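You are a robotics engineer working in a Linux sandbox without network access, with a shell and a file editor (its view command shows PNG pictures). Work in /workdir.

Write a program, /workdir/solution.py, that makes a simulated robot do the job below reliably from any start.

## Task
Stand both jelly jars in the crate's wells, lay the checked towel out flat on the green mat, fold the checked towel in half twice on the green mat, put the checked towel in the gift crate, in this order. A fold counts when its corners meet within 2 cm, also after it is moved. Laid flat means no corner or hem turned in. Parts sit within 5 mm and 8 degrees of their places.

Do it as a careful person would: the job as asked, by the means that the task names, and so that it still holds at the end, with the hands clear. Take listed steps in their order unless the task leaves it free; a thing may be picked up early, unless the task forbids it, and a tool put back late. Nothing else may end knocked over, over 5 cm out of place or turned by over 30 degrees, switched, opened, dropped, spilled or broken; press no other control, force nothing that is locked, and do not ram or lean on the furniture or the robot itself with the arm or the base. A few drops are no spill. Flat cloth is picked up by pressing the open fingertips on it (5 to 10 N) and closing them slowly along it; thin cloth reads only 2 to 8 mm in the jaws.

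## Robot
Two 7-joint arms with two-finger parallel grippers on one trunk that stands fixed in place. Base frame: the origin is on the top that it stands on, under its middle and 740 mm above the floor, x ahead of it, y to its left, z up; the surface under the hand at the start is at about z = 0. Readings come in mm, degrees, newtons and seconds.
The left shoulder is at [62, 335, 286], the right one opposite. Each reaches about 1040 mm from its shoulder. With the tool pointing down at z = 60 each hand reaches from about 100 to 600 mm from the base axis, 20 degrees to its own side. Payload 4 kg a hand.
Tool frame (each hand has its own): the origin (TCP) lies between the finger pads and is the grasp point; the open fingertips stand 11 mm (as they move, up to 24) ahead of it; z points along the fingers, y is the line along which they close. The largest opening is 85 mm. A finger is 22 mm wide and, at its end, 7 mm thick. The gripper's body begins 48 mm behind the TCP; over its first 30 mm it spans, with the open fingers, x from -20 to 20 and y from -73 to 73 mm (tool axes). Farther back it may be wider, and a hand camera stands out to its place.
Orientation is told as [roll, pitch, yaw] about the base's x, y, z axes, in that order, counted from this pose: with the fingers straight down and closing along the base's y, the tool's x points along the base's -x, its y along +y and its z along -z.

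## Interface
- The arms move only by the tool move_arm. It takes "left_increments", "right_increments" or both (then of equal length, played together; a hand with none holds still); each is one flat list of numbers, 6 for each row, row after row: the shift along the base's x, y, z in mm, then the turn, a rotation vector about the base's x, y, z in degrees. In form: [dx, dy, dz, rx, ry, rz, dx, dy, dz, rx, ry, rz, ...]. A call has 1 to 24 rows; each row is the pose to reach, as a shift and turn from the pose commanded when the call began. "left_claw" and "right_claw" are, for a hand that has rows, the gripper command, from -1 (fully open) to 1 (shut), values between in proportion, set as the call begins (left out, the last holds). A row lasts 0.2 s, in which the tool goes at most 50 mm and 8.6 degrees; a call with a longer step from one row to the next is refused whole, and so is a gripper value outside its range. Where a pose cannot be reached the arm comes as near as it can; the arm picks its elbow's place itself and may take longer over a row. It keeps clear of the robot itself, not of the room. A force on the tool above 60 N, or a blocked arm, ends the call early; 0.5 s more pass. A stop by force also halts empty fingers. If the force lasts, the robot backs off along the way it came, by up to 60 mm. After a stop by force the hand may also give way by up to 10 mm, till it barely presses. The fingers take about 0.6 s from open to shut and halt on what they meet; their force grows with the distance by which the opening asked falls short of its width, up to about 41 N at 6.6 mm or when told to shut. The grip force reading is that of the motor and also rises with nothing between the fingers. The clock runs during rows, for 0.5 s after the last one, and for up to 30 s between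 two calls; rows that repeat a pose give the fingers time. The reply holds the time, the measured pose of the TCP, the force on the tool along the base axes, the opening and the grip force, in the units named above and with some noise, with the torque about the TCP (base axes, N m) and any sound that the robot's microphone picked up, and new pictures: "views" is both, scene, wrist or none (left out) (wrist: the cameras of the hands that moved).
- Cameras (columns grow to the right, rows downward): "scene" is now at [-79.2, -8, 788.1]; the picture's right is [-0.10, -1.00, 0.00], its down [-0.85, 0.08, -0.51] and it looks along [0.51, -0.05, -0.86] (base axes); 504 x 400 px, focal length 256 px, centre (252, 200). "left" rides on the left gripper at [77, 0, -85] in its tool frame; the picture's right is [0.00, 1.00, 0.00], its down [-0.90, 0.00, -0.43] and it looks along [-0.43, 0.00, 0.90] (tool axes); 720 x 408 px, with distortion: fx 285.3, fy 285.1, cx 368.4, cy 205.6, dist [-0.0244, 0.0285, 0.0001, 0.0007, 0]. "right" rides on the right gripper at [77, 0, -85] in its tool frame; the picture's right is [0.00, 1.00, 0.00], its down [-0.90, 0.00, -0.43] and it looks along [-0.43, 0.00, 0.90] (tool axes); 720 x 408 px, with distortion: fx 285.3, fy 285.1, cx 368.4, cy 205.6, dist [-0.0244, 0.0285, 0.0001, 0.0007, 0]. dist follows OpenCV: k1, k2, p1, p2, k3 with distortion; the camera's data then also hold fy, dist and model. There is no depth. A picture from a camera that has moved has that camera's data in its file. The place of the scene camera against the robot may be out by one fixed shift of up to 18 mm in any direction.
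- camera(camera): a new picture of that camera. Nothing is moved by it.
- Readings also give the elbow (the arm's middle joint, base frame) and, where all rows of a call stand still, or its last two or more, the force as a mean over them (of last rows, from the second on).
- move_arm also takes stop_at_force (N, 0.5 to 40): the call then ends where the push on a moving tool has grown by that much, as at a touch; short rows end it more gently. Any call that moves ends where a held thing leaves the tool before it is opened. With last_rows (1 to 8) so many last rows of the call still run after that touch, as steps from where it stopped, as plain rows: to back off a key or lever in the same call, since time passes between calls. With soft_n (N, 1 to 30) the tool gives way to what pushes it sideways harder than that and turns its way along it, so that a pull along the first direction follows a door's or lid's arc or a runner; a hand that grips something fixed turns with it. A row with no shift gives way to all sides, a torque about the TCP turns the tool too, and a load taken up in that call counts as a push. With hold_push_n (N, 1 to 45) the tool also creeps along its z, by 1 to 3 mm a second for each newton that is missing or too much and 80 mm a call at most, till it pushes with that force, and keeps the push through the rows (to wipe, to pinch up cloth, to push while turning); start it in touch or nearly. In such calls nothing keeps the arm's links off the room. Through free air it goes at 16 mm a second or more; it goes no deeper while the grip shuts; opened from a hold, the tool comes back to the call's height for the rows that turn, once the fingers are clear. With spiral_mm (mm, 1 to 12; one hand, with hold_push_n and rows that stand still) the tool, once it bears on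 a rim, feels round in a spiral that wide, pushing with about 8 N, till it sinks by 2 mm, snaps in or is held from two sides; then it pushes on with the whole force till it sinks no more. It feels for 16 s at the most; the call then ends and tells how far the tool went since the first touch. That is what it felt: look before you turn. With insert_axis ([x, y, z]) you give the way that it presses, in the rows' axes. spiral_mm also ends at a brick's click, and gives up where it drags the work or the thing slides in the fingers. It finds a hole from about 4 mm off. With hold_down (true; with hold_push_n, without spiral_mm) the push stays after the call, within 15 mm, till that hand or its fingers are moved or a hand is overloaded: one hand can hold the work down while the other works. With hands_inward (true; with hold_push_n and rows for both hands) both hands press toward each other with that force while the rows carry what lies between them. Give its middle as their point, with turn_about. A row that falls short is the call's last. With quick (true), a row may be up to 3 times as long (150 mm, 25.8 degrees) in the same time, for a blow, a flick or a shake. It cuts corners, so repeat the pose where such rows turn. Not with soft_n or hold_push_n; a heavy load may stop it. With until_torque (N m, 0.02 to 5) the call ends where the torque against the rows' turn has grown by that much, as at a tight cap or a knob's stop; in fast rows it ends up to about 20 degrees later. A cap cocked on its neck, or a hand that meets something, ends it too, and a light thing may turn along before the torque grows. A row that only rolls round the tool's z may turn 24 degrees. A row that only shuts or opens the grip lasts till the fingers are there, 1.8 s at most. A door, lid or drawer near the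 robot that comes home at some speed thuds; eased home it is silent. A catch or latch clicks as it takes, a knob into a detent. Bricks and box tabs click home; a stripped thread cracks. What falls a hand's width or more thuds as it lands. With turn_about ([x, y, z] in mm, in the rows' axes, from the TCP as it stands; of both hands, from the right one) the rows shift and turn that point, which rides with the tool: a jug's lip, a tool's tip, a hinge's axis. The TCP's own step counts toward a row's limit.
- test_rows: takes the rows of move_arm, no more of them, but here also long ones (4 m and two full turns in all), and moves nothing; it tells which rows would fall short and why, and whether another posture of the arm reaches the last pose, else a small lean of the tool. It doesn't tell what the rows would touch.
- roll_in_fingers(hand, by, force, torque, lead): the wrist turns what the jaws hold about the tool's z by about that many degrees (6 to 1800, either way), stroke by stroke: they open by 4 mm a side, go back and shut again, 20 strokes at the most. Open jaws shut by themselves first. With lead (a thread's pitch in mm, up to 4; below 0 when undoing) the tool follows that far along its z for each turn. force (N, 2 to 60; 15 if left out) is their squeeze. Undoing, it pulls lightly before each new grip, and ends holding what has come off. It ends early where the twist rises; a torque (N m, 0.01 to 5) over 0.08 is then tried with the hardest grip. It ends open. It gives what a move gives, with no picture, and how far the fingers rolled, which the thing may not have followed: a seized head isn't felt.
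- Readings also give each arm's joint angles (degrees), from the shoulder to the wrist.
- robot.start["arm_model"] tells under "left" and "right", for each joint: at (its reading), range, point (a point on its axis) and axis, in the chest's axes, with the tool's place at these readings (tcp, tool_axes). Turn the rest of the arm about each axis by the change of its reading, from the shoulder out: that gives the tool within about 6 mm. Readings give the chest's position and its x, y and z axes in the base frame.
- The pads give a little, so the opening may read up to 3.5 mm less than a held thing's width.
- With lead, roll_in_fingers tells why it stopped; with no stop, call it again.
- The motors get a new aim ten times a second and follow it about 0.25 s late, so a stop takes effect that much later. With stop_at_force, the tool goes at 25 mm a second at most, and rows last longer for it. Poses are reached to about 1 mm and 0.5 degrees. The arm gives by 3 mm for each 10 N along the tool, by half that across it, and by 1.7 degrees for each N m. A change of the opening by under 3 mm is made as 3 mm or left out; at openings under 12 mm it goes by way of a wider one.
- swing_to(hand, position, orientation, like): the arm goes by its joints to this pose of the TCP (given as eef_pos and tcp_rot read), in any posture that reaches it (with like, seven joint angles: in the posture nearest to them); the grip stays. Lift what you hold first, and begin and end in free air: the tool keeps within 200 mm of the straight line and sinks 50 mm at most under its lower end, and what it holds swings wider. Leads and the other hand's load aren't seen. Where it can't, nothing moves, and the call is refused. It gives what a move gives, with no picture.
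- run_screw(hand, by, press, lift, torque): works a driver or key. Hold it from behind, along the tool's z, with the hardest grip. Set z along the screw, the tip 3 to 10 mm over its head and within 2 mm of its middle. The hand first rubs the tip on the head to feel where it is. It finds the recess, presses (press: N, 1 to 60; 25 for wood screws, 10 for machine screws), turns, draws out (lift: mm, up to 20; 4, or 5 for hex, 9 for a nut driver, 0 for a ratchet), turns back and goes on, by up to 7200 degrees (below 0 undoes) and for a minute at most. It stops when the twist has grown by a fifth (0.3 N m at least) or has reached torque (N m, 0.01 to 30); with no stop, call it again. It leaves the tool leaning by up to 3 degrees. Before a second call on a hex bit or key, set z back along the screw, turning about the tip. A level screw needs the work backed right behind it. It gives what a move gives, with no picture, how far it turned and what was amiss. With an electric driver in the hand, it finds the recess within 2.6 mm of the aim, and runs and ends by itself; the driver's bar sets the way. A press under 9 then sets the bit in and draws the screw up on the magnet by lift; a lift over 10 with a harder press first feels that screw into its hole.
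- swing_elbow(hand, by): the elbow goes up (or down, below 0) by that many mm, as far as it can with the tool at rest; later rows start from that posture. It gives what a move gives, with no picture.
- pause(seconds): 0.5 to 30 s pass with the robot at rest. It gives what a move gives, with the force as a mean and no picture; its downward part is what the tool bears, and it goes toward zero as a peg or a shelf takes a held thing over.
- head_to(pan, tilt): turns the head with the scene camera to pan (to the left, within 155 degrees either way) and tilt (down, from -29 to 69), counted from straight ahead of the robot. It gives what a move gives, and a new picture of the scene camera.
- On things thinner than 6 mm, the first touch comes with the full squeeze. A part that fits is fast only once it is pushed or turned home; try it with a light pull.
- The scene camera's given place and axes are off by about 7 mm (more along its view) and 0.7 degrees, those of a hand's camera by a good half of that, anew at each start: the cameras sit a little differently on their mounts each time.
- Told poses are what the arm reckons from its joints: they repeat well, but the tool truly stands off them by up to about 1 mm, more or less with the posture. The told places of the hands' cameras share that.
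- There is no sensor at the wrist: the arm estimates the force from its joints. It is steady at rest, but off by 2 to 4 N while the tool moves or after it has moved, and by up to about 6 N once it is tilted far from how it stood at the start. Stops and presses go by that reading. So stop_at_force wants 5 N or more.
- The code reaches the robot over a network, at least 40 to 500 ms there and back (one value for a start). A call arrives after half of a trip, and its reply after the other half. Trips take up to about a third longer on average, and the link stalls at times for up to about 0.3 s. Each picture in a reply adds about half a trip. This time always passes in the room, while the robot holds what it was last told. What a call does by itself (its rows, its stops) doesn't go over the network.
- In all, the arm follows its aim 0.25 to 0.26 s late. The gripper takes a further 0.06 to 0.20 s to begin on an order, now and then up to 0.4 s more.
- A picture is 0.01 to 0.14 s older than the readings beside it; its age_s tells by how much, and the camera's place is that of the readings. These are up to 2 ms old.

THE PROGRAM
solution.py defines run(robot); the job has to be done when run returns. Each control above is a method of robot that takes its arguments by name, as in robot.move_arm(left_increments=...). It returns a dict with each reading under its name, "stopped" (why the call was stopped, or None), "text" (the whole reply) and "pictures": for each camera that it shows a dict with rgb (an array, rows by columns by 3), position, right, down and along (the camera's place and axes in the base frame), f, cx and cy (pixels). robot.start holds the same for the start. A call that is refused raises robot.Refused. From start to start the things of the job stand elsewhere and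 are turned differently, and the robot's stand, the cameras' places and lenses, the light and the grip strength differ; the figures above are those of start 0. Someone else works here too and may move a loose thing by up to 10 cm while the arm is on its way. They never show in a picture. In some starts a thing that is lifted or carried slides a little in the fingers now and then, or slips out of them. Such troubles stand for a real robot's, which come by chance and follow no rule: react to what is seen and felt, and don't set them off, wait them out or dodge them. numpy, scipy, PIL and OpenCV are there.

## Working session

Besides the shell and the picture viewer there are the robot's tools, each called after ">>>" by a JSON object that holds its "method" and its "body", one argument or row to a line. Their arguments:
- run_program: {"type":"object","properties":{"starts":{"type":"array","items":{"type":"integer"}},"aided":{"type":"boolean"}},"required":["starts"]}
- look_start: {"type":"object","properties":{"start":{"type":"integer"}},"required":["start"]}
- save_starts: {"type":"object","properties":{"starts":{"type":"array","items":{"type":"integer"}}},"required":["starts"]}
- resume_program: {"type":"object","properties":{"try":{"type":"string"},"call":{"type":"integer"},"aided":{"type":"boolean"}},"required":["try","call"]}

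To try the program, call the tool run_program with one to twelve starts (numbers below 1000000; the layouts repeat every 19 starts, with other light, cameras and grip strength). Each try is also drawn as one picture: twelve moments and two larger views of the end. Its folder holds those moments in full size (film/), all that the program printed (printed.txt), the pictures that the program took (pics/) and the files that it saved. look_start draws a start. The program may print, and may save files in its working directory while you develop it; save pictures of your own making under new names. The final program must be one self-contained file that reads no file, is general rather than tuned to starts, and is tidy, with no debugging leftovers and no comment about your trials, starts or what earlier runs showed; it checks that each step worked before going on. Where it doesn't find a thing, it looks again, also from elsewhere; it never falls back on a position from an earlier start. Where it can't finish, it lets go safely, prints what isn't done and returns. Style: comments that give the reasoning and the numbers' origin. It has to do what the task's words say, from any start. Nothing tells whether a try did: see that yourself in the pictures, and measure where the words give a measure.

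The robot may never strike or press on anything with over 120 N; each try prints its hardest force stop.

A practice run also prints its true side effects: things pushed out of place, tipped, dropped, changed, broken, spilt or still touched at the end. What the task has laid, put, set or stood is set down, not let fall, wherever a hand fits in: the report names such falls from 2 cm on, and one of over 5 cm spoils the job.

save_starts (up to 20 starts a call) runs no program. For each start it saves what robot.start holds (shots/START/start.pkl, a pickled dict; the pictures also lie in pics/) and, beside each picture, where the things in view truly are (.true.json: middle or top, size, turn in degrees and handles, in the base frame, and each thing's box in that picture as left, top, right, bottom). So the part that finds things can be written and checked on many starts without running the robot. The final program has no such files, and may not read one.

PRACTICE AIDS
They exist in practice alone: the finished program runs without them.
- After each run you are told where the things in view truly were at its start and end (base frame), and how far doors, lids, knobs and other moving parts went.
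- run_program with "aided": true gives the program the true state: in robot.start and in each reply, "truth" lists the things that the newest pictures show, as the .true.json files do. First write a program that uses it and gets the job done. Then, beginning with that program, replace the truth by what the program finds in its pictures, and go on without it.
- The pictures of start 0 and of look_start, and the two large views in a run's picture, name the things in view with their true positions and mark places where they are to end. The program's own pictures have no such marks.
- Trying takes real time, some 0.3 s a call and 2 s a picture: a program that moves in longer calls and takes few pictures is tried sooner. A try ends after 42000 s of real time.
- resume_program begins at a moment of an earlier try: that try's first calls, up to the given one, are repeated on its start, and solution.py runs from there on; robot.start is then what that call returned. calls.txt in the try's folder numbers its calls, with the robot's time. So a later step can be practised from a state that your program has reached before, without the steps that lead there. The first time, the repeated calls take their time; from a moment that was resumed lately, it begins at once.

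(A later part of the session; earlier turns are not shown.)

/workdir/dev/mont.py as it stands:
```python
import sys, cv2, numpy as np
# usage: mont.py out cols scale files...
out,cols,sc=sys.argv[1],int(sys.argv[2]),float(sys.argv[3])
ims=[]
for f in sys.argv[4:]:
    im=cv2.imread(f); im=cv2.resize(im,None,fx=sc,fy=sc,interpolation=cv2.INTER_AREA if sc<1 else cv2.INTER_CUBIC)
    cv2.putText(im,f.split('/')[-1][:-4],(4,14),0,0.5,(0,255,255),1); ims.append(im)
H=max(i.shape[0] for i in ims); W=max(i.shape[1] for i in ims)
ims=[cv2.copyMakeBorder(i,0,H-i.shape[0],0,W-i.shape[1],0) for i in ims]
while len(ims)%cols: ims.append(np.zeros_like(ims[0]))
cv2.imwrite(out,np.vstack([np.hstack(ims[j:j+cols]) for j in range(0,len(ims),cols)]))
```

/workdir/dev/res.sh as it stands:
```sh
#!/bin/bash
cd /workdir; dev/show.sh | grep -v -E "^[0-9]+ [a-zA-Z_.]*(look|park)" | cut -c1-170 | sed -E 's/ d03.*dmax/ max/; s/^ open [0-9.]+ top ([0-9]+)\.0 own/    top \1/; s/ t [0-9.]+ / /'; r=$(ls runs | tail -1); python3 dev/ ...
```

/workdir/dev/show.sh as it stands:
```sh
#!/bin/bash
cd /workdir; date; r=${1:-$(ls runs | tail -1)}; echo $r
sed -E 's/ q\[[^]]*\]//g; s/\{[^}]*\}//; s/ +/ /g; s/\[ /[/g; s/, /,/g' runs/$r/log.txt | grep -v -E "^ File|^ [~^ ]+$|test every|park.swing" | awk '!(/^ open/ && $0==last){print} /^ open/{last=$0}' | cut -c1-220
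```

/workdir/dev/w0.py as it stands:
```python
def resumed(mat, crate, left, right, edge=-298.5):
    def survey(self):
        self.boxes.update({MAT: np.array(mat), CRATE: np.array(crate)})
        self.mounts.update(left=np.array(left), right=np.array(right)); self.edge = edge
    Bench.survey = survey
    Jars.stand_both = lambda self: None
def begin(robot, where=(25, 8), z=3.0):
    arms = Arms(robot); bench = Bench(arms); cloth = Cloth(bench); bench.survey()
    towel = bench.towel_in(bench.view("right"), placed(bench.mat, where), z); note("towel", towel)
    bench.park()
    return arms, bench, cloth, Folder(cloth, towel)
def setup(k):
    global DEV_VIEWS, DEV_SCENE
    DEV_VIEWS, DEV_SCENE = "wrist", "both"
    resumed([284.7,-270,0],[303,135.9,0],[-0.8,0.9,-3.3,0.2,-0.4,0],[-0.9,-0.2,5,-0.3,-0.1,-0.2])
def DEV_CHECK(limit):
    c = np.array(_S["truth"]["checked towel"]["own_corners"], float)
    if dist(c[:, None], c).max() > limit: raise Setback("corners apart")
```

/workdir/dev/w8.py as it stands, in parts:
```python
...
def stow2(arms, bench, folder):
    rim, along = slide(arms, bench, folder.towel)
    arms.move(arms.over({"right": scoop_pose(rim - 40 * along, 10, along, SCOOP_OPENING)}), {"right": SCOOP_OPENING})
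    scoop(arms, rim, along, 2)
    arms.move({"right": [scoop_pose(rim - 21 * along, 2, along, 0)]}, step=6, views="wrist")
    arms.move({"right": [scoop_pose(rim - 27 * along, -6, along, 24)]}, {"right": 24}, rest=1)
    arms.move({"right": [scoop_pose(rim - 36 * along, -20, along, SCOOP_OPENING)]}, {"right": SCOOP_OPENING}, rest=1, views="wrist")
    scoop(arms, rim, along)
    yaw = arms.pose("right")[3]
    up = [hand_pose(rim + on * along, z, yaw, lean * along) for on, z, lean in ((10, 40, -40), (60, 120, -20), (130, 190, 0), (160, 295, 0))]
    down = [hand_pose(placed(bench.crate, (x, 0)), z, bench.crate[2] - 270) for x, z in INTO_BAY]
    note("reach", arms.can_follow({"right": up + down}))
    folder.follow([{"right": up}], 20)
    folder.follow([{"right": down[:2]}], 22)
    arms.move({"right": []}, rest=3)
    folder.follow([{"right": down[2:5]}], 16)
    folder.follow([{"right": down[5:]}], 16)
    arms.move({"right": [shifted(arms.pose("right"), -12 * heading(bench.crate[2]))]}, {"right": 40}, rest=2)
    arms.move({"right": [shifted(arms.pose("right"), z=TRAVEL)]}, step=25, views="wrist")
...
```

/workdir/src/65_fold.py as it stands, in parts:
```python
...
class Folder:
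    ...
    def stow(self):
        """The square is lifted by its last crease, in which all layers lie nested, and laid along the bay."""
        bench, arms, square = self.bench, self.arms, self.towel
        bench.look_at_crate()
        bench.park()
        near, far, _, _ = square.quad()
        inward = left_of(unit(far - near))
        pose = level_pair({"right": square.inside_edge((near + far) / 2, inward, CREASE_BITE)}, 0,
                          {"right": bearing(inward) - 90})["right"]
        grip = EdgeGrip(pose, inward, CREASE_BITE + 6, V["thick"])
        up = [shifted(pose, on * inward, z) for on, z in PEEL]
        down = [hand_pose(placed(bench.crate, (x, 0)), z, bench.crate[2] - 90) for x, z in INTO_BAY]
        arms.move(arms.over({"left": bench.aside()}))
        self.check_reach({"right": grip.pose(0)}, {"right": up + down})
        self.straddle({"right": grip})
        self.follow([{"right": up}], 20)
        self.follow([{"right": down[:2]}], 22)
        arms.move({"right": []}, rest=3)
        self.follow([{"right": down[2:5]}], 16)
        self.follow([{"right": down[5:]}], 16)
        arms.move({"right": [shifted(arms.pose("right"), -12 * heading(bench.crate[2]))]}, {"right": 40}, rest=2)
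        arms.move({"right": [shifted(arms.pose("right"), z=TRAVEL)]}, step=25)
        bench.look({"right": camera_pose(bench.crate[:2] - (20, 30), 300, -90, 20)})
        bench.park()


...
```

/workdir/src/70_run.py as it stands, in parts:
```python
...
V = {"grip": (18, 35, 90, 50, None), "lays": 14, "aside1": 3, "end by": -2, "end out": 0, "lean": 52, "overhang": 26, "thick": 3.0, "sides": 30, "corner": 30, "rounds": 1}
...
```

```bash
cd /workdir && cat src/60_cloth.py src/50_jars.py
```

```text
# ---------------------------------------------------------------- handling the towel

class Grip:
    """A pinch: the fingers come down `opening` apart round `centre`, in line with
    `inward`. The outer finger does the travelling, so that the rest of the towel
    stays as it lies, and the pinch ends where the inner finger came down."""

    def __init__(self, centre, inward, opening, slide=None):
        self.centre, self.inward, self.opening = centre, unit(inward), opening
        self.slide = opening / 2 if slide is None else slide
        self.point = centre + self.inward * self.slide

    def yaws(self, hand, turn=0):
        """The yaws that close along this grip and leave the wrist room to turn."""
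        yaws = wrapped(bearing(self.inward) + np.array([-90, 90]), 130 * SIDE[hand])
        return [yaw for yaw in yaws
                if all(-12 <= angle * SIDE[hand] <= 285 for angle in (yaw, yaw + turn))]


def corner_grip(corner, along, across, kind):
    a, c, angle, opening, slide = kind
    along, across = unit(along), unit(across)
    x, y = heading(angle)
    return Grip(corner + a * along + c * across, x * along + y * across, opening, slide)


def tip_grip(tip, other):
    if tip.quality < 0.3:
        return Grip(tip.point + 34 * tip.inward, tip.inward, 48, 0)
    along, across = sorted(tip.hems, key=lambda hem: -hem @ (other.point - tip.point))
    return corner_grip(tip.point + max(tip.gap - 5, 0) * tip.inward, along, across, V["grip"])


def touching(pose, by=0.0):
    """The pose with the fingers' lower edge `by` mm over the mat."""
    return shifted(pose, z=MAT.height + by + 11 * np.sin(np.radians(np.hypot(*pose[4:]))))


def near_hem(mat):
    """Where the near hem is to lie along the mat: far enough out for the right hand
    to work beside its own arm's foot, near enough for the far hem to be on the mat."""
    return max(-125.0, 118 - mat[0])


class Lay:
    """The plan for lifting the towel by two tips and laying it out.

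    It is laid further out than its place on the mat, where both hands can get
    at any part of it, and from where it can be slid home."""

    def __init__(self, bench, towel, tips):
        self.mat = bench.mat
        left, right = tips["left"], tips["right"]
        self.grips = {"left": tip_grip(left, right), "right": tip_grip(right, left)}
        chord = self.grips["right"].point - self.grips["left"].point
        self.span = np.linalg.norm(chord)
        self.turn = wrapped(self.mat[2] - 90 - bearing(chord))
        self.inset = np.mean([abs((self.grips[h].point - tips[h].point) @ left_of(unit(chord)))
                              for h in HANDS])
        length = dist(left.point, right.point)
        corners = [p.quality > 0.3 and p.hem_towards(q) is not None for p, q in ((left, right), (right, left))]
        self.drop = TOWEL_SHORT if length > TOWEL_SHORT + 35 else TOWEL_LONG
        side = TOWEL_LONG + TOWEL_SHORT - self.drop
        whole = all(corners) and length > TOWEL_SHORT - 35
        self.widest = min(self.span + side - length + 20 if whole else TOWEL_LONG, TOWEL_LONG)
        self.leftmost = 200 if corners[0] else 165
        # Laid with the body trailing on the side where it lay, the held hem ends
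        # the same way up as it was pinched, and unfolds when the fingers open.
        middle = (left.point + right.point) / 2
        ahead = (towel.plan.xy[towel.mask].mean(0) - middle) @ left_of(chord) > 0
        hemmed = any(corners) or towel.hem_between(left.point, right.point) > 0.4 * length
        self.way = -1 if ahead and hemmed else 1
        self.finishing = whole and self.drop == TOWEL_SHORT and self.way > 0

    def options(self):
        """Pairs of pinch poses, the least awkward first."""
        options = []
        for yaws in itertools.product(*(self.grips[hand].yaws(hand, self.turn) for hand in HANDS)):
            poses = {hand: level_pose(hand, self.grips[hand].centre, 0, yaw)
                     for hand, yaw in zip(HANDS, yaws)}
            self.yaws = {hand: yaw + self.turn for hand, yaw in zip(HANDS, yaws)}
            ends = self.ends(self.span + 20)
            every = [*poses.values(), *ends.values()]
            if any(pose is None for pose in every):
                continue
            if min(map(gap_between, (poses, self.pinched(poses), self.held(0, 0, self.span)))) > 10:
                cost = sum(np.hypot(*pose[4:]) + 0.1 * abs(abs(pose[3]) - 120) for pose in every)
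                options.append((cost + 0.5 * abs(self.turn), poses))
        return options

    def pinched(self, poses):
        return {hand: shifted(pose, self.grips[hand].point - pose[:2]) for hand, pose in poses.items()}

    def held(self, x, z, span, middle=None):
        """The hands' poses with the towel held across the mat, x from its middle."""
        if middle is None:
            middle = FOLD_MIDDLE if self.drop == TOWEL_SHORT else max(self.leftmost - span / 2, FOLD_MIDDLE)
        return {hand: hand_pose(placed(self.mat, (x, middle + SIDE[hand] * span / 2)), z, self.yaws[hand])
                for hand in HANDS}

    def near(self):
        """Where along the mat the near edge is to come to lie."""
        return (300 if self.drop == TOWEL_SHORT else 255) - self.mat[0]

    def stations(self):
        """Where along the mat the hands set out and where they end. They go further
        than the towel is long, so that its lower end is dragged straight."""
        if self.way < 0:
            return min(self.near() + self.drop + 100, 690 - self.mat[0]), self.near() + self.inset
        return 175 - self.mat[0], self.near() + self.drop - self.inset

    def hanging(self):
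        return self.drop - self.inset + 35

    def lifting(self, poses):
        """Up, then over to the start, turning as one rigid pair."""
        goal = self.held(self.stations()[0], self.hanging(), self.span, FOLD_MIDDLE)
        start, end = (np.mean([pair[hand][:2] for hand in HANDS], 0) for pair in (poses, goal))
        paths = {}
        for hand, pose in poses.items():
            paths[hand] = [shifted(pose, z=60)]
            for part in (0.25, 0.5, 0.75, 1):
                pivot = np.r_[start + part * (end - start), part * self.turn]
                paths[hand].append(hand_pose(
                    placed(pivot, pose[:2] - start), 60 + np.sin(part * np.pi / 2) * (goal[hand][2] - 60),
                    pose[3] + part * self.turn, pose[4:] * (1 - part)))
        return paths

    def ends(self, span):
        return {hand: level_pose(hand, pose[:2], 0, pose[3])
                for hand, pose in self.held(self.stations()[1], 0, span).items()}

    def laying(self, span):
        """A shallow first leg sweeps the bottom hem back as it lands, then 45 degrees
        down lay the cloth without slack."""
        start, end = self.stations()
        paths = {}
        for hand, last in self.ends(span).items():
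            if last is None:
                last = leaned_into_reach(hand, self.held(end, 0, span)[hand])
            legs = ((start, self.hanging()), (start + 0.3 * (end - start), self.hanging() - 75),
                    (end - self.way * 25, 32))
            paths[hand] = [self.held(x, z, span)[hand] for x, z in legs]
            paths[hand][-1][4:] = last[4:]
            paths[hand] += [shifted(touching(last, 20), self.way * 6 * heading(self.mat[2])),
                            touching(last, 5)]
        return paths


class Cloth:
    """Spreads, folds and stows the towel."""

    def __init__(self, bench):
        self.bench, self.arms = bench, bench.arms
        self.tried = []

    def holds(self, hands):
        return all(self.arms.width(hand) > 1 for hand in hands)

    def pinch(self, grips, poses):
        """Press the open fingertips on the cloth, close them, and lift a little."""
        arms = self.arms
        arms.move(arms.over({hand: shifted(pose, z=70) for hand, pose in poses.items()}),
                  {hand: grip.opening for hand, grip in grips.items()})
        missing = list(grips)
        for deeper in (0, 7):
            arms.move({hand: [shifted(touching(poses[hand], 5), deeper * grips[hand].inward)]
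                       for hand in missing}, {hand: grips[hand].opening for hand in missing}, step=35)
            arms.press(missing, PRESS)
            arms.move({hand: [shifted(arms.pose(hand), grips[hand].slide * grips[hand].inward)]
                       for hand in missing}, step=10, hold_push_n=PRESS)
            arms.move(dict.fromkeys(missing, []), dict.fromkeys(missing, 0), rest=3, hold_push_n=PRESS)
            for _ in missing:
                # The call ends early if the cloth slips from one of the hands.
                if arms.try_move({hand: [shifted(arms.pose(hand), z=28)] for hand in missing}, step=15):
                    break
            missing = [hand for hand in grips if not self.holds([hand])]
            if not missing:
                return
        raise Setback("the fingers shut on nothing")

    def smooth_out(self, grips, turn):
        """Undo a pinch the way it was made: press down and open along the cloth."""
        arms = self.arms
        arms.move(dict.fromkeys(grips, []), rest=3, hold_push_n=PRESS - 2)
        arms.move({hand: [shifted(arms.pose(hand), placed(np.array([0, 0, turn]), -grip.slide * grip.inward))]
                   for hand, grip in grips.items()},
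                  {hand: grip.opening + 6 for hand, grip in grips.items()}, step=10, rest=2,
                  hold_push_n=PRESS - 2)
        arms.move({hand: [shifted(arms.pose(hand), z=60)] for hand in grips}, step=30, views=DEV_VIEWS)

    def choose_lay(self, towel, anew):
        """The most promising lay that the arms can follow, and the poses for its pinches. A
        lay leaves the held side across the mat, so to begin `anew` is to take a side along it."""
        options = []
        pairs = [(score, a, b) for score, a, b in ranked_pairs(towel) if not any(
            dist(np.sort([a.point, b.point], 0), failed).max() < 25 for failed in self.tried)]
        if anew:
            pairs = [(score, a, b) for score, a, b in pairs
                     if abs(unit(b.point - a.point) @ heading(self.bench.mat[2])) > 0.8] or pairs
        for score, a, b in pairs[:16]:
            for pair in ((a, b), (b, a)):
                lay = Lay(self.bench, towel, dict(zip(HANDS, pair)))
                options += [(0.6 * cost - score - 300 * lay.finishing, lay, poses, pair) for cost, poses in lay.options()
                            if all(map(self.bench.clear_of_crate, poses.values()))]
        for cost, lay, poses, (a, b) in sorted(options, key=lambda option: option[0])[:30]:
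            lay.yaws = {hand: pose[3] + lay.turn for hand, pose in poses.items()}
            ok = self.arms.can_follow(joined(self.arms.over(poses), lay.lifting(lay.pinched(poses)), lay.laying(lay.span + 20)))
            note("option", round(-cost), a.point.round(), round(a.quality, 1), b.point.round(), round(b.quality, 1), "turn", round(lay.turn), "way", str(lay.way) + "F" * int(lay.finishing),
                 "drop", lay.drop, "yaws", [round(p[3]) for p in poses.values()], ok)
            if ok:
                self.tried.append(np.sort([a.point, b.point], 0))
                return lay, poses
        return None, None

    def lay_out(self, towel, anew):
        """Lift the towel by the best two tips, pull it taut and lay it out. Returns
        points round the place where it should now lie."""
        arms = self.arms
        lay, poses = self.choose_lay(towel, anew)
        if lay is None:
            return self.drag_to_mat(towel)
        self.pinch(lay.grips, poses)
        now = {hand: arms.pose(hand) for hand in HANDS}
        lay.span = dist(now["left"][:2], now["right"][:2])
        arms.move(lay.lifting(now))
        apart = unit(arms.pose("left")[:2] - arms.pose("right")[:2]) * max(lay.widest - lay.span, 4) / 2
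        arms.move({hand: [shifted(arms.pose(hand), SIDE[hand] * apart)] for hand in HANDS},
                  step=5, stop_at_force=TAUT, views=DEV_SCENE)
        if not self.holds(HANDS):
            raise Setback("the towel slipped from the fingers")
        span = max(dist(arms.pose("left")[:2], arms.pose("right")[:2]) - 5, lay.span)
        note("span", lay.span, span, lay.widest)
        if span > TOWEL_SHORT + 20:
            lay.drop = min(lay.drop, TOWEL_SHORT)
        arms.move(lay.laying(span), step=35)
        self.smooth_out(lay.grips, lay.turn)
        self.tried.clear()
        sides = (-250, 260) if span > 300 else (-100 - span / 2, 260)
        return placed(lay.mat, [(lay.near() + x, y) for x in (-35, lay.drop + 20) for y in sides])

    def drag_to_mat(self, towel):
        """Where two hands cannot get at the towel, one draws it out over the mat."""
        arms, bench = self.arms, self.bench
        middle = towel.line.mean(0)
        for tip in sorted(towel.tips(), key=lambda tip: -dist(tip.point, middle) - 300 * tip.quality):
            grip = Grip(tip.point + 34 * tip.inward, tip.inward, 48, 0)
            if any(dist(tip.point, failed).max() < 25 for failed in self.tried):
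                continue
            for hand in HANDS[::-1]:
                for yaw in grip.yaws(hand):
                    pose = level_pose(hand, grip.centre, 0, yaw)
                    if pose is None or not bench.clear_of_crate(pose):
                        continue
                    if arms.can_follow(joined(arms.over({hand: pose}), self.trailing(hand, pose))):
                        self.tried.append(np.array([tip.point] * 2))
                        self.pinch({hand: grip}, {hand: pose})
                        return self.trail(hand)
        self.tried.clear()
        raise Setback("no part of the towel is in reach")

    def trailing(self, hand, pose):
        """The way of one hand that lays the towel down in a line along the middle of the mat."""
        y = self.bench.mat[1] + 60
        return {hand: [shifted(pose, z=max(pose[2], 300)), hand_pose((260, y), 420, pose[3]),
                       hand_pose((640, y), 30, pose[3])]}

    def trail(self, hand):
        arms = self.arms
        other, = set(HANDS) - {hand}
        arms.move(arms.over({other: self.bench.parked(other)}))
        arms.move(self.trailing(hand, arms.pose(hand)), step=35)
        arms.move({hand: []}, {hand: 45}, rest=2)
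        return [(x, self.bench.mat[1] + y) for x in (200, 680) for y in (-120, 240)]

    def can_slide(self, towel):
        """Whether the towel is all but flat, with a good long hem facing the robot and room to go."""
        right, _, _, left = local_to(self.bench.mat, towel.quad())
        good = [tip for tip in towel.tips() if tip.quality > 0.7]
        return (towel.area > 0.86 * TOWEL_LONG * TOWEL_SHORT and abs(dist(left, right) - TOWEL_LONG) < 20
                and abs(bearing(left - right) - 90) < 15 and abs(left[1] + right[1]) / 2 < 70
                and near_hem(self.bench.mat) + 60 < min(left[0], right[0]) and max(left[0], right[0]) < 130
                and all(any(dist(tip.point, corner) < 15 for tip in good) for corner in towel.quad()[[0, 3]]))

    def slide_home(self, towel):
        """A pinch leaves the hem that it held tucked under. Fingertips pressed on the opposite hem
        slide the towel to its place, which rolls the tuck out, and they leave no mark themselves."""
        arms, mat = self.arms, self.bench.mat
        right, _, _, left = towel.quad()
        start = np.r_[(left + right) / 2, bearing(left - right) - 90]
        goal = np.r_[placed(mat, (near_hem(mat), FOLD_MIDDLE)), mat[2]]
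        spots = {hand: (30, SIDE[hand] * (dist(left, right) / 2 - 38)) for hand in HANDS}
        ends = level_pair({hand: placed(goal, spots[hand]) for hand in HANDS}, 0,
                          {hand: 40 * SIDE[hand] for hand in HANDS})
        poses = {hand: hand_pose(placed(start, spots[hand]), 0, end[3], end[4:]) for hand, end in ends.items()}
        arms.move(arms.over({hand: shifted(pose, z=70) for hand, pose in poses.items()}), dict.fromkeys(HANDS, 20))
        arms.move({hand: [touching(pose, 5)] for hand, pose in poses.items()}, step=35)
        # What a hand reads before it touches is missing from its press. It gives 0.3 mm a newton.
        deeper = {hand: 0.5 + 0.3 * np.clip(arms.force(hand), 0, 5) for hand in HANDS}
        arms.press(HANDS, PRESS + 1)
        arms.move({hand: [shifted(end, z=arms.pose(hand)[2] - deeper[hand])] for hand, end in ends.items()},
                  step=10, views=DEV_VIEWS)
        arms.move({hand: [shifted(arms.pose(hand), z=60)] for hand in HANDS}, step=30)
        return placed(goal, [(x, y) for x in (-30, TOWEL_SHORT + 25) for y in (-250, 250)])

    def misfit(self, towel, size):
        """How far the outline is from a rectangle of this size that lies along the
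        mat's sides: the worst error of a side, and the most that a corner lacks."""
        corners = towel.quad()
        sides = dist(corners, np.roll(corners, -1, 0))
        lacking = [dist(towel.line, corner).min() for corner in corners]
        note("quad", corners.round().tolist(), "sides", sides, "lacking", np.array(lacking),
             "area", round(towel.area / size[0] / size[1], 3))
        return np.abs(sides - np.tile(size, 2)).max(), max(lacking)

    def lies_flat(self, towel):
        sides, corner = self.misfit(towel, (TOWEL_SHORT, TOWEL_LONG))
        on_mat = (np.abs(local_to(self.bench.mat, towel.quad())) < MAT.size / 2 + 2).all()
        if sides > 12 or corner > 12.5 or not on_mat or towel.hemmed() < 0.95:
            return False
        # A ripple takes the checks along with the corner; a turned-in corner falls short of them.
        gaps = [dist(towel.line, towel.top_corner(k, towel.first_stripes(k))).min() for k in range(4)]
        note("gaps", np.array(gaps))
        return max(gaps) < 11.5

    def spread(self, expected):
        """Lay the towel out until it is flat on the mat. A fold that runs straight down
        from the hands can survive any number of lays, so without progress another side is taken."""
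        best, idle = 0, 0
        for _ in range(V["lays"]):
            towel = self.bench.look_at_towel(expected)
            note("towel", towel)
            if self.lies_flat(towel):
                return towel
            best, idle = (towel.area, 0) if towel.area > 1.03 * best else (best, idle + 1)
            try:
                if self.can_slide(towel):
                    expected = self.slide_home(towel)
                else:
                    anew = idle >= 3
                    if anew: note("anew")
                    best = 0 if anew else best
                    expected = self.lay_out(towel, anew)
            except Setback as setback:
                print("Trying the towel again:", setback)
                expected, best = self.let_go() or towel.line, 0
        raise Setback("the towel does not lie flat")

    def let_go(self):
        """Lay down whatever cloth is held, away from the table's edges, open, and rise."""
        arms, expected = self.arms, None
        poses = {hand: arms.pose(hand) for hand in HANDS if 1 < arms.width(hand) < 15}
        try:
            if len(poses) == 1 and min(pose[2] for pose in poses.values()) > 60:
                expected = self.trail(*poses)
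            elif poses and min(pose[2] for pose in poses.values()) > 60:
                arms.move(joined(carried(poses, np.array([520, self.bench.mat[1] + FOLD_MIDDLE]), 0, 30)), step=35)
        except (Setback, arms.robot.Refused) as setback:
            print("Letting go here:", setback)
        if poses:
            arms.try_move(dict.fromkeys(poses, []), dict.fromkeys(poses, 45), rest=2)
        arms.try_move({hand: [shifted(arms.pose(hand), z=max(arms.pose(hand)[2], TRAVEL))] for hand in HANDS})
        self.bench.park()
        return expected

# ---------------------------------------------------------------- the jars

class Jars:
    """Stands the jars in the wells with the left hand."""

    def __init__(self, bench):
        self.bench, self.arms = bench, bench.arms

    def lids_in(self, view, z=JAR_HEIGHT):
        return find_lids(view, *WORK_AREA, z)

    def take_stock(self):
        """The numbers of the wells that have no jar in them, and the loose jars' places."""
        bench = self.bench
        first = bench.look_at_crate()
        wells = placed(bench.crate, WELLS)
        seated = self.lids_in(first, JAR_HEIGHT + CRATE_FLOOR)
        # A jar has 3 mm of play in its well; one that stands on the rim seems far further off.
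        empty = [i for i, well in enumerate(wells) if all(dist(well, lid) > 7 for lid in seated)]
        filled = np.delete(wells, empty, 0)
        loose = []
        for view in itertools.chain([first], bench.search("left") if empty else []):
            loose += [lid for lid in self.lids_in(view)
                      if all(dist(lid, known) > 30 for known in [*filled, *loose])]
            if len(loose) >= len(empty):
                break
        return empty, loose

    def stand_both(self):
        for _ in range(7):
            empty, loose = self.take_stock()
            if not empty:
                return
            if not loose:
                break
            wells = placed(self.bench.crate, WELLS)
            jar = min(loose, key=lambda place: dist(place, wells[empty[0]]))
            others = [p for p in loose if p is not jar] + list(np.delete(wells, empty, 0))
            try:
                self.pick(jar, others)
                self.seat(empty[0], others)
            except Setback as setback:
                print("Trying a jar again:", setback)
            self.let_go()
        raise Setback("a jar is not in its well")

    def grasp_pose(self, jar, others):
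        """The hand faces the shoulder unless that brings a finger close to another jar."""
        facing = 180 + bearing(jar - (62, 335))
        options = []
        for yaw in (facing + np.array([0, -30, 30, -60, 60, -90, 90])).clip(40, 250):
            pose = level_pose("left", jar, JAR_GRASP, yaw)
            fingers = jar + np.outer([-55, 55], left_of(heading(yaw)))
            room = min([dist(fingers, other).min() for other in others] + [JAR_RADIUS + 35])
            if pose is not None:
                # It is the pads, not the leaning fingers' tips, that go round the jar's axis.
                pose[:2] += jar - tool_frame(pose)[0][:2]
                options.append((np.hypot(*pose[4:]) / 4 - room, len(options), pose))
        if not options:
            raise Setback("a jar is out of reach")
        return min(options)[2]

    def pick(self, jar, others):
        """Come down over the jar by stages and look at each, as it may have been moved."""
        arms = self.arms
        # The open tips stand 12 mm short of the shut ones, so at `close` they are 16 mm over the lid.
        high, near, close = 260, 160, JAR_HEIGHT + 4
        height, dazzled = near, False
        for _ in range(9):
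            pose = shifted(self.grasp_pose(jar, others), z=height)
            arms.move({"left": [pose]} if height == close else arms.over({"left": pose}),
                      {"left": OPEN}, rest=1, views="wrist")
            lids = [lid for lid in self.lids_in(self.bench.view("left")) if dist(lid, jar) < 125
                    and all(dist(lid, other) > 25 for other in others)]
            if not lids:
                if height == high:
                    break
                # From close by, glare can hide the lid; the next look tells if it is still there.
                height, dazzled = (near, True) if height == close else (high, dazzled)
                continue
            lid = min(lids, key=lambda place: dist(place, jar))
            moved, jar = dist(lid, jar), lid
            if moved < 8 and (height == close or dazzled):
                return self.grasp(self.grasp_pose(jar, others))
            height = close if moved < 25 else near
        raise Setback("the jar is not where it was seen")

    def grasp(self, pose):
        self.arms.move({"left": [shifted(pose, z=JAR_HEIGHT + 2)]})
        if not self.arms.move({"left": [pose]}, stop_at_force=12):
            raise Setback("the fingers met something on the way down")
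        self.arms.move({"left": []}, {"left": 0}, rest=3)
        self.check_grip()

    def holds(self):
        return abs(self.arms.width("left") - 2 * JAR_RADIUS) < 7

    def check_grip(self):
        if not self.holds():
            raise Setback("the jar is not between the fingers")

    def seat(self, number, others):
        arms, bench = self.arms, self.bench
        start, width = arms.pose("left"), arms.width("left")
        well = placed(bench.crate, WELLS[number])
        way = np.linspace(start[:2], well, 40)
        crowded = any(dist(way, other).min() < 75 for other in others)
        clearance = (JAR_HEIGHT + CRATE_FLOOR if crowded else CRATE.height) + JAR_SLIDE

        def above(place, z):
            # The lean is kept, in the hand's own frame, so that the jar stays upright.
            turn = 180 + bench.crate[2] - start[3]
            pivot = np.array([0, 0, turn])
            grip = placed(pivot, start[:2] - tool_frame(start)[0][:2])
            return hand_pose(place + grip, start[2] + z, start[3] + turn, placed(pivot, start[4:]))

        arms.move({"left": [shifted(start, z=start[2] + clearance)]}, step=30)
        self.check_grip()
        arms.move({"left": [above(well, clearance)]}, step=25)
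        # The jaws centre the jar across the well, but along the fingers it may sit askew.
        for nudge in (0, -3.5, 3.5):
            self.check_grip()
            aim = well + nudge * heading(bench.crate[2])
            arms.move({"left": [above(aim, CRATE.height + JAR_SLIDE)]}, rest=1)
            arms.move({"left": [above(aim, CRATE_FLOOR - 8)]}, step=8, stop_at_force=8)
            # The jar is narrower at the top, so the jaws tell when it has slid down in them.
            slid = arms.width("left") < width - 1.5
            if arms.pose("left")[2] - start[2] < CRATE.height - (3 if slid else 17):
                return
            arms.move({"left": [above(aim, CRATE.height + JAR_SLIDE)]})
        arms.move({"left": [above(well, clearance), shifted(start, z=start[2] + clearance)]}, step=25)
        raise Setback("the jar does not go into its well")

    def let_go(self):
        """Stand a jar that is still held on whatever is below it, open, and rise."""
        arms = self.arms
        if self.holds() and arms.pose("left")[2] > JAR_GRASP + CRATE_FLOOR + 3:
            arms.try_move({"left": [shifted(arms.pose("left"), z=JAR_GRASP - 4)]}, step=8, stop_at_force=8)
        arms.try_move({"left": []}, {"left": 78}, rest=2)
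        arms.try_move({"left": [shifted(arms.pose("left"), z=TRAVEL)]})
```

```bash
cd /workdir && ls runs | tail -5 && cat runs/075*/log.txt | cut -c1-260 && ls runs/075*/ runs/075*/film | head -60
```

```text
072_start223
072_start225
073_start7
074_start7
075_start7
TOWEL 0 area 0.25 open 0.26 top 22.0 own [[441, -157, 3], [445, -159, 4], [443, -148, 4], [439, -153, 10]] d03 8 d12 11 d01 5 d23 9 dmax 11
1 park.swing t 258.3 {'hand': 'right', 'position': [420.0, -430.0, 283.0], 'orientation': [0.0, 0.0, -89.99999999999999], 'like': [-45, 25, -50, 90, 22, 75, 55]} 
2 stow t 261.2   l:[432.5 476.5 299.4  89.9  -0.1   0.1] F[0.2, -0.3, -0.1] w85.2  q[-49  16 -37   9 101]
3 test every row is in reach
4 stow.straddle t 265.5 {'right_claw': -0.79}  r:[ 378.  -334.8   69.9    0.    -0.1   -2.9] F[-0.5, 2.0, 2.1] w76.3  q[-52  48 -74  57 122]
5 stow.straddle t 266.4   r:[ 378.  -336.3    7.8    0.    -0.1   -2.9] F[0.4, 2.0, 1.2] w76.3  q[-46  54 -64  71 113]
6 straddle.press t 268.2 {'hold_push_n': 10}  r:[ 378.1 -335.8   -3.    -0.1   -0.2   -2.9] F[-0.8, 2.0, 1.6] w76.3 [-0.28, -0.16] q[-45  55 -62  73 111]
7 straddle.press t 270.1 {'hold_push_n': 10}  r:[ 378.2 -335.8   -5.6    0.    -0.1   -2.5] F[-2.4, 0.3, 10.5] w78.0 [-0.21, -0.02] q[-44  55 -62  74 110]
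8 stow.straddle t 271.7 {'hold_push_n': 10, 'right_claw': -0.39}  r:[ 378.8 -331.1   -1.1   -0.2   -0.    -2.6] F[-1.0, -6.7, 20.7] w61.7 [-0.47, -0.02] q[-44  55 -63  73 110]
9 stow.straddle t 272.7 {'hold_push_n': 10, 'right_claw': 0.02}  r:[ 378.7 -320.8    3.1    0.3    0.    -4.2] F[-1.5, -9.4, 17.3] w40.8 [-0.37, -0.09] q[-44  55 -64  71 111]
10 stow.straddle t 273.6 {'hold_push_n': 10, 'right_claw': 0.46}  r:[ 377.6 -306.3    5.3   -0.1   -0.1   -8.6] F[1.7, -5.8, 9.7] w22.1 [0.07, -0.02] q[-47  56 -65  70 113]
11 stow.straddle t 275.5 {'hold_push_n': 10, 'right_claw': 1.0}  r:[ 377.5 -296.9    5.     0.    -0.    -8.4] F[-0.2, -3.2, 10.8] w10.8 [-0.2, -0.09] q[-45  56 -65  70 111]
       open 0.22 top 42.0 own [[442, -153, 3], [446, -154, 4], [445, -143, 4], [441, -148, 9]] d03 8 d12 11 d01 4 d23 8 dmax 11
12 stow.straddle t 276.6   r:[ 376.9 -294.7   24.4   -0.     0.1   -8.6] F[0.2, 1.5, -0.2] w9.6  q[-46  54 -68  66 114]
       open 0.21 top 62.0 own [[442, -151, 3], [446, -153, 4], [444, -141, 4], [441, -150, 8]] d03 5 d12 12 d01 5 d23 10 dmax 12
13 stow t 280.8   r:[ 377.8 -137.5  295.    -0.1   -0.    -0.3] F[-1.1, 1.5, -1.2] w9.1  q[-23  32 -87  32 113]
       open 0.07 top 334.0 own [[427, -153, 125], [427, -138, 128], [430, -120, 129], [429, -121, 146]] d03 38 d12 18 d01 15 d23 17 dmax 38
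14 stow t 284.8   r:[391.8 136.1 201.3 -89.7   0.5   0. ] F[-0.8, 0.9, 2.3] w8.9  q[ 34  46 -43  30  16]
       open 0.07 top 241.0 own [[377, 96, 31], [398, 95, 34], [401, 87, 35], [408, 86, 51]] d03 38 d12 9 d01 21 d23 17 dmax 38
15 stow t 286.2   r:[391.4 135.8 201.5 -89.7   0.4   0. ] F[-0.6, 0.3, 2.2] w8.9  q[ 34  46 -43  30  16]
16 stow t 288.5   r:[333.2 136.  122.4 -90.2  -0.   -0. ] F[-0.6, 1.1, 1.6] w8.9  q[ 37  46 -42  32   6]
       open 0.11 top 162.0 own [[342, 72, 6], [370, 75, 6], [383, 69, 7], [379, 69, 13]] d03 38 d12 14 d01 28 d23 7 dmax 41
17 stow t 291.3   r:[210.6 135.8  22.  -90.2  -0.1   0. ] F[1.3, 1.3, 2.4] w9.1  q[ 50  49 -36  37 -13]
       open 0.21 top 62.0 own [[340, 72, 7], [360, 75, 6], [365, 71, 6], [354, 72, 14]] d03 16 d12 6 d01 20 d23 14 dmax 25
18 stow t 292.6 {'right_claw': 0.06}  r:[199.2 135.6  22.9 -90.2  -0.1   0. ] F[1.7, 0.1, 1.1] w40.1  q[ 51  48 -36  37 -14]
19 stow t 294.2   r:[198.8 135.9 139.8 -90.2  -0.1  -0.1] F[-0.6, -0.2, -0.1] w40.1  q[ 47  39 -43  29  -8]
20 look.try_move t 296.7 {'right_claw': -1.0}  r:[282.5  70.2 172.5 -89.7  -0.1 -19.8] F[0.1, 1.4, 0.5] w85.2  q[ 10  28 -58  25  10]
21 park.swing t 300.2 {'hand': 'left', 'position': [420.0, 150.0, 283.0], 'orientation': [0.0, 0.0, 89.99999999999999], 'like': [-10, 25, -45, 90, 18, 75, 55]} 
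22 park.swing t 304.4 {'hand': 'right', 'position': [420.0, -430.0, 283.0], 'orientation': [0.0, 0.0, -89.99999999999999], 'like': [-45, 25, -50, 90, 22, 75, 55]} 
runs/075_start7/:
calls.txt
film
film.png
log.txt
p011_straddle_right.json
p011_straddle_right.png
p012_straddle_right.json
p012_straddle_right.png
p013_stow_right.json
p013_stow_right.png
p014_stow_right.json
p014_stow_right.png
p016_stow_right.json
p016_stow_right.png
p017_stow_right.json
p017_stow_right.png
p020_try_move_right.json
p020_try_move_right.png
pics
printed.txt
solution.py
t01_000.png

runs/075_start7/film:
00_248s.png
01_248s.png
02_265s.png
03_265s.png
04_265s.png
05_281s.png
06_281s.png
07_297s.png
08_297s.png
09_297s.png
10_304s.png
11_304s.png
```

```bash
cd /workdir && cat > dev/w3.py <<'EOF'
def _run(robot):
    global CREASE_BITE, INTO_BAY
    arms, bench, cloth, folder = begin(robot, (95, 0), 10.0)
    folder.first_stripes = np.array([29, 13.5])
    bench.look_at_crate = lambda: None
    CREASE_BITE = 70.0; V["thick"] = 4
    INTO_BAY = ((60, 275), (88, 202), (84, 172), (45, 152), (10, 125), (-95, 42), (-122, 22))
    folder.stow()
EOF
sed -i 's/{"right": 40}, rest=2)/{"right": 40}, rest=2, views=DEV_VIEWS)/; s/z=TRAVEL)\]}, step=25)$/z=TRAVEL)]}, step=25, views=DEV_VIEWS)/' src/65_fold.py && grep -n "DEV_VIEWS" src/65_fold.py | tail -4 && dev/build.sh "dev/w0.py dev/w3.py"; cat dev/w8.py
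```

```text
188:                      rest=1 + 2 * (opening == 0), views=DEV_VIEWS if opening == 0 else None)
194:        arms.move({"right": [away]}, step=10, views=DEV_VIEWS)
218:        arms.move({"right": [shifted(arms.pose("right"), -12 * heading(bench.crate[2]))]}, {"right": 40}, rest=2, views=DEV_VIEWS)
219:        arms.move({"right": [shifted(arms.pose("right"), z=TRAVEL)]}, step=25, views=DEV_VIEWS)
1808 solution.py
def scoop(arms, rim, along, lift=4):
    way = [scoop_pose(rim - out * along, z, along, SCOOP_OPENING) for out, z in SCOOP[:3] + ((2.5, lift),)]
    arms.move({"right": way[1:3]}, step=12, rest=1, views="wrist")
    arms.move({"right": way[3:]}, step=6, rest=1, views="wrist")
    for opening in np.linspace(SCOOP_OPENING, 0, 6)[1:]:
        arms.move({"right": [scoop_pose(rim - 2.5 * along, lift, along, opening)]}, {"right": opening},
                  rest=1 + 2 * (opening == 0), views=DEV_VIEWS if opening == 0 else None)
def slide(arms, bench, square):
    near, far, _, _ = square.quad()
    inward = left_of(unit(far - near)); apex = (near + far) / 2
    note("apex", apex)
    pose = level_pair({"right": apex + 4 * inward}, 0, {"right": bearing(inward) - 180})["right"]
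    arms.move(arms.over({"left": bench.aside(), "right": shifted(pose, z=60)}), {"right": 60})
    arms.move({"right": [touching(pose, 12)]}, step=20)
    arms.press(["right"], 8, views="wrist")
    along = heading(bench.mat[2] + 90)
    rim = crossing((apex, along), (placed(bench.mat, (0, bench.edge)), heading(bench.mat[2])))
    for out in (-150, -40, -12, 9):
        arms.move({"right": [shifted(arms.pose("right"), rim - (out - 4) * along - arms.pose("right")[:2])]}, step=8, hold_push_n=8, views="wrist")
    arms.move({"right": [shifted(arms.pose("right"), z=60)]}, step=20, views="wrist")
    return rim, along
def stow2(arms, bench, folder):
    rim, along = slide(arms, bench, folder.towel)
    arms.move(arms.over({"right": scoop_pose(rim - 40 * along, 10, along, SCOOP_OPENING)}), {"right": SCOOP_OPENING})
    scoop(arms, rim, along, 2)
    arms.move({"right": [scoop_pose(rim - 21 * along, 2, along, 0)]}, step=6, views="wrist")
    arms.move({"right": [scoop_pose(rim - 27 * along, -6, along, 24)]}, {"right": 24}, rest=1)
    arms.move({"right": [scoop_pose(rim - 36 * along, -20, along, SCOOP_OPENING)]}, {"right": SCOOP_OPENING}, rest=1, views="wrist")
    scoop(arms, rim, along)
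    yaw = arms.pose("right")[3]
    up = [hand_pose(rim + on * along, z, yaw, lean * along) for on, z, lean in ((10, 40, -40), (60, 120, -20), (130, 190, 0), (160, 295, 0))]
    down = [hand_pose(placed(bench.crate, (x, 0)), z, bench.crate[2] - 270) for x, z in INTO_BAY]
    note("reach", arms.can_follow({"right": up + down}))
    folder.follow([{"right": up}], 20)
    folder.follow([{"right": down[:2]}], 22)
    arms.move({"right": []}, rest=3)
    folder.follow([{"right": down[2:5]}], 16)
    folder.follow([{"right": down[5:]}], 16)
    arms.move({"right": [shifted(arms.pose("right"), -12 * heading(bench.crate[2]))]}, {"right": 40}, rest=2)
    arms.move({"right": [shifted(arms.pose("right"), z=TRAVEL)]}, step=25, views="wrist")
def _run(robot):
    arms, bench, cloth, folder = begin(robot, (95, 0), 10.0)
    bench.edge = -299.3
    stow2(arms, bench, folder)
```

>>> {"method": "resume_program", "body": {
  "try": "073_start7",
  "call": 101,
  "aided": true
}}

```text
start 7: the program ran to its end; ended at 305 s after 22 calls; force stops 0; side effects: none; picture: runs/076_start7/film.png
truly, at the start (base frame, mm): cactus jelly jar middle [473.0, 343.0, 41.0], turned 130.0 degrees; cactus jelly jar middle [281.0, 343.0, 41.0], turned -121.0 degrees; checked towel middle [612.0, -312.0, 19.0], its own corners [[735.0, -411.0, 16.0], [636.0, -414.0, 5.0], [522.0, -248.0, 1.0], [665.0, -242.0, 24.0]], 22% lying open; green mat top [285.0, -270.0, 2.0], turned 90.0 degrees; gift crate top [269.0, 135.0, 5.0], turned 90.0 degrees; gift crate middle [303.0, 135.0, 20.0], turned 90.0 degrees
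truly, at the end (base frame, mm): cactus jelly jar middle [473.0, 343.0, 41.0], turned 130.0 degrees; cactus jelly jar middle [281.0, 343.0, 41.0], turned -121.0 degrees; checked towel middle [228.0, 133.0, 12.0], its own corners [[327.0, 72.0, 6.0], [329.0, 70.0, 9.0], [336.0, 68.0, 12.0], [320.0, 67.0, 15.0]], 25% lying open; green mat top [285.0, -270.0, 2.0], turned 90.0 degrees; gift crate top [269.0, 135.0, 5.0], turned 90.0 degrees; gift crate middle [303.0, 135.0, 20.0], turned 90.0 degrees
0.25 | sim 305s wall 425s
```

```bash
cd /workdir && dev/res.sh right 9
```

```text
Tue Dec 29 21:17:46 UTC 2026
076_start7
TOWEL 0 area 0.25 open 0.26 top 22.0 own [[441,-157,3],[445,-159,4],[443,-148,4],[439,-153,10]] max 11
2 stow l:[432.9 476.6 299.8 89.9 -0.1 0.1] F[0.3,-0.8,-0.1] w85.2 
4 stow.straddle r:[377. -335.3 70.1 0.1 0.1 -2.8] F[0.5,0.2,1.9] w76.3 
5 stow.straddle r:[378. -335.6 7.8 0.1 0.2 -2.8] F[-0.1,1.4,3.0] w76.3 
6 straddle.press r:[378.4 -335. -1.3 0.1 0.1 -2.8] F[0.4,0.7,2.5] w76.3 [-0.01,0.01]
7 straddle.press r:[378.8 -335.7 -5.3 0.1 0. -2.6] F[-1.6,-0.4,10.7] w77.3 [-0.17,-0.17]
8 stow.straddle r:[379.7 -331.7 -1.1 -0.6 -0.1 -2.7] F[-0.7,-7.7,17.7] w61.7 [-0.24,-0.16]
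9 stow.straddle r:[378. -321.1 2.9 0.2 -0.2 -4.2] F[1.0,-9.7,18.3] w42.7 [-0.64,0.14]
10 stow.straddle r:[377.7 -307.1 5.1 -0.3 -0. -8. ] F[1.3,-7.8,11.2] w22.3 [-0.42,0.1]
11 stow.straddle r:[377.2 -294.4 4.9 0.2 0.1 -8.9] F[-0.2,-3.8,10.2] w12.7 [0.02,-0.09]
    top 39 [[441,-150,3],[445,-152,4],[444,-140,4],[441,-147,8]] max 12
12 stow.straddle r:[377.1 -292.7 24.2 0.3 0.2 -9.1] F[0.0,0.6,-0.1] w13.2 
    top 59 [[441,-147,3],[445,-149,4],[443,-137,4],[441,-147,8]] max 12
13 stow r:[377.7 -137.3 295.3 0.1 0.1 -0.2] F[1.8,1.6,-0.5] w13.2 
    top 332 [[432,-133,128],[434,-126,131],[432,-115,131],[436,-114,149]] max 29
14 stow r:[392.1 135.9 201.2 -90. 0.2 0. ] F[-1.2,0.8,1.2] w12.7 
    top 239 [[380,78,35],[386,76,38],[407,80,42],[414,79,54]] max 39
15 stow r:[391.7 135.9 201.6 -90. 0.2 0. ] F[-1.2,0.6,1.4] w12.7 
16 stow r:[312.6 136.1 125.2 -89.9 -0.2 0.2] F[1.4,1.4,0.2] w12.7 
    top 163 [[359,70,6],[363,67,7],[379,62,8],[365,63,13]] max 22
17 stow r:[181. 134.9 21.7 -90. 0.1 -0.3] F[1.1,1.7,2.9] w12.7 
    top 59 [[331,71,6],[333,70,9],[342,67,11],[325,66,15]] max 17
18 stow r:[169. 135.5 21.9 -90. 0.1 -0.4] F[0.4,0.5,0.5] w39.6 
    top 55 [[327,72,6],[329,70,9],[336,68,12],[319,67,15]] max 17
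19 stow r:[169.2 134.9 140.3 -90.1 0.1 -0.1] F[-1.7,-0.1,0.7] w39.6 
    top 46 [[327,72,6],[329,70,9],[336,68,12],[320,67,15]] max 16
```

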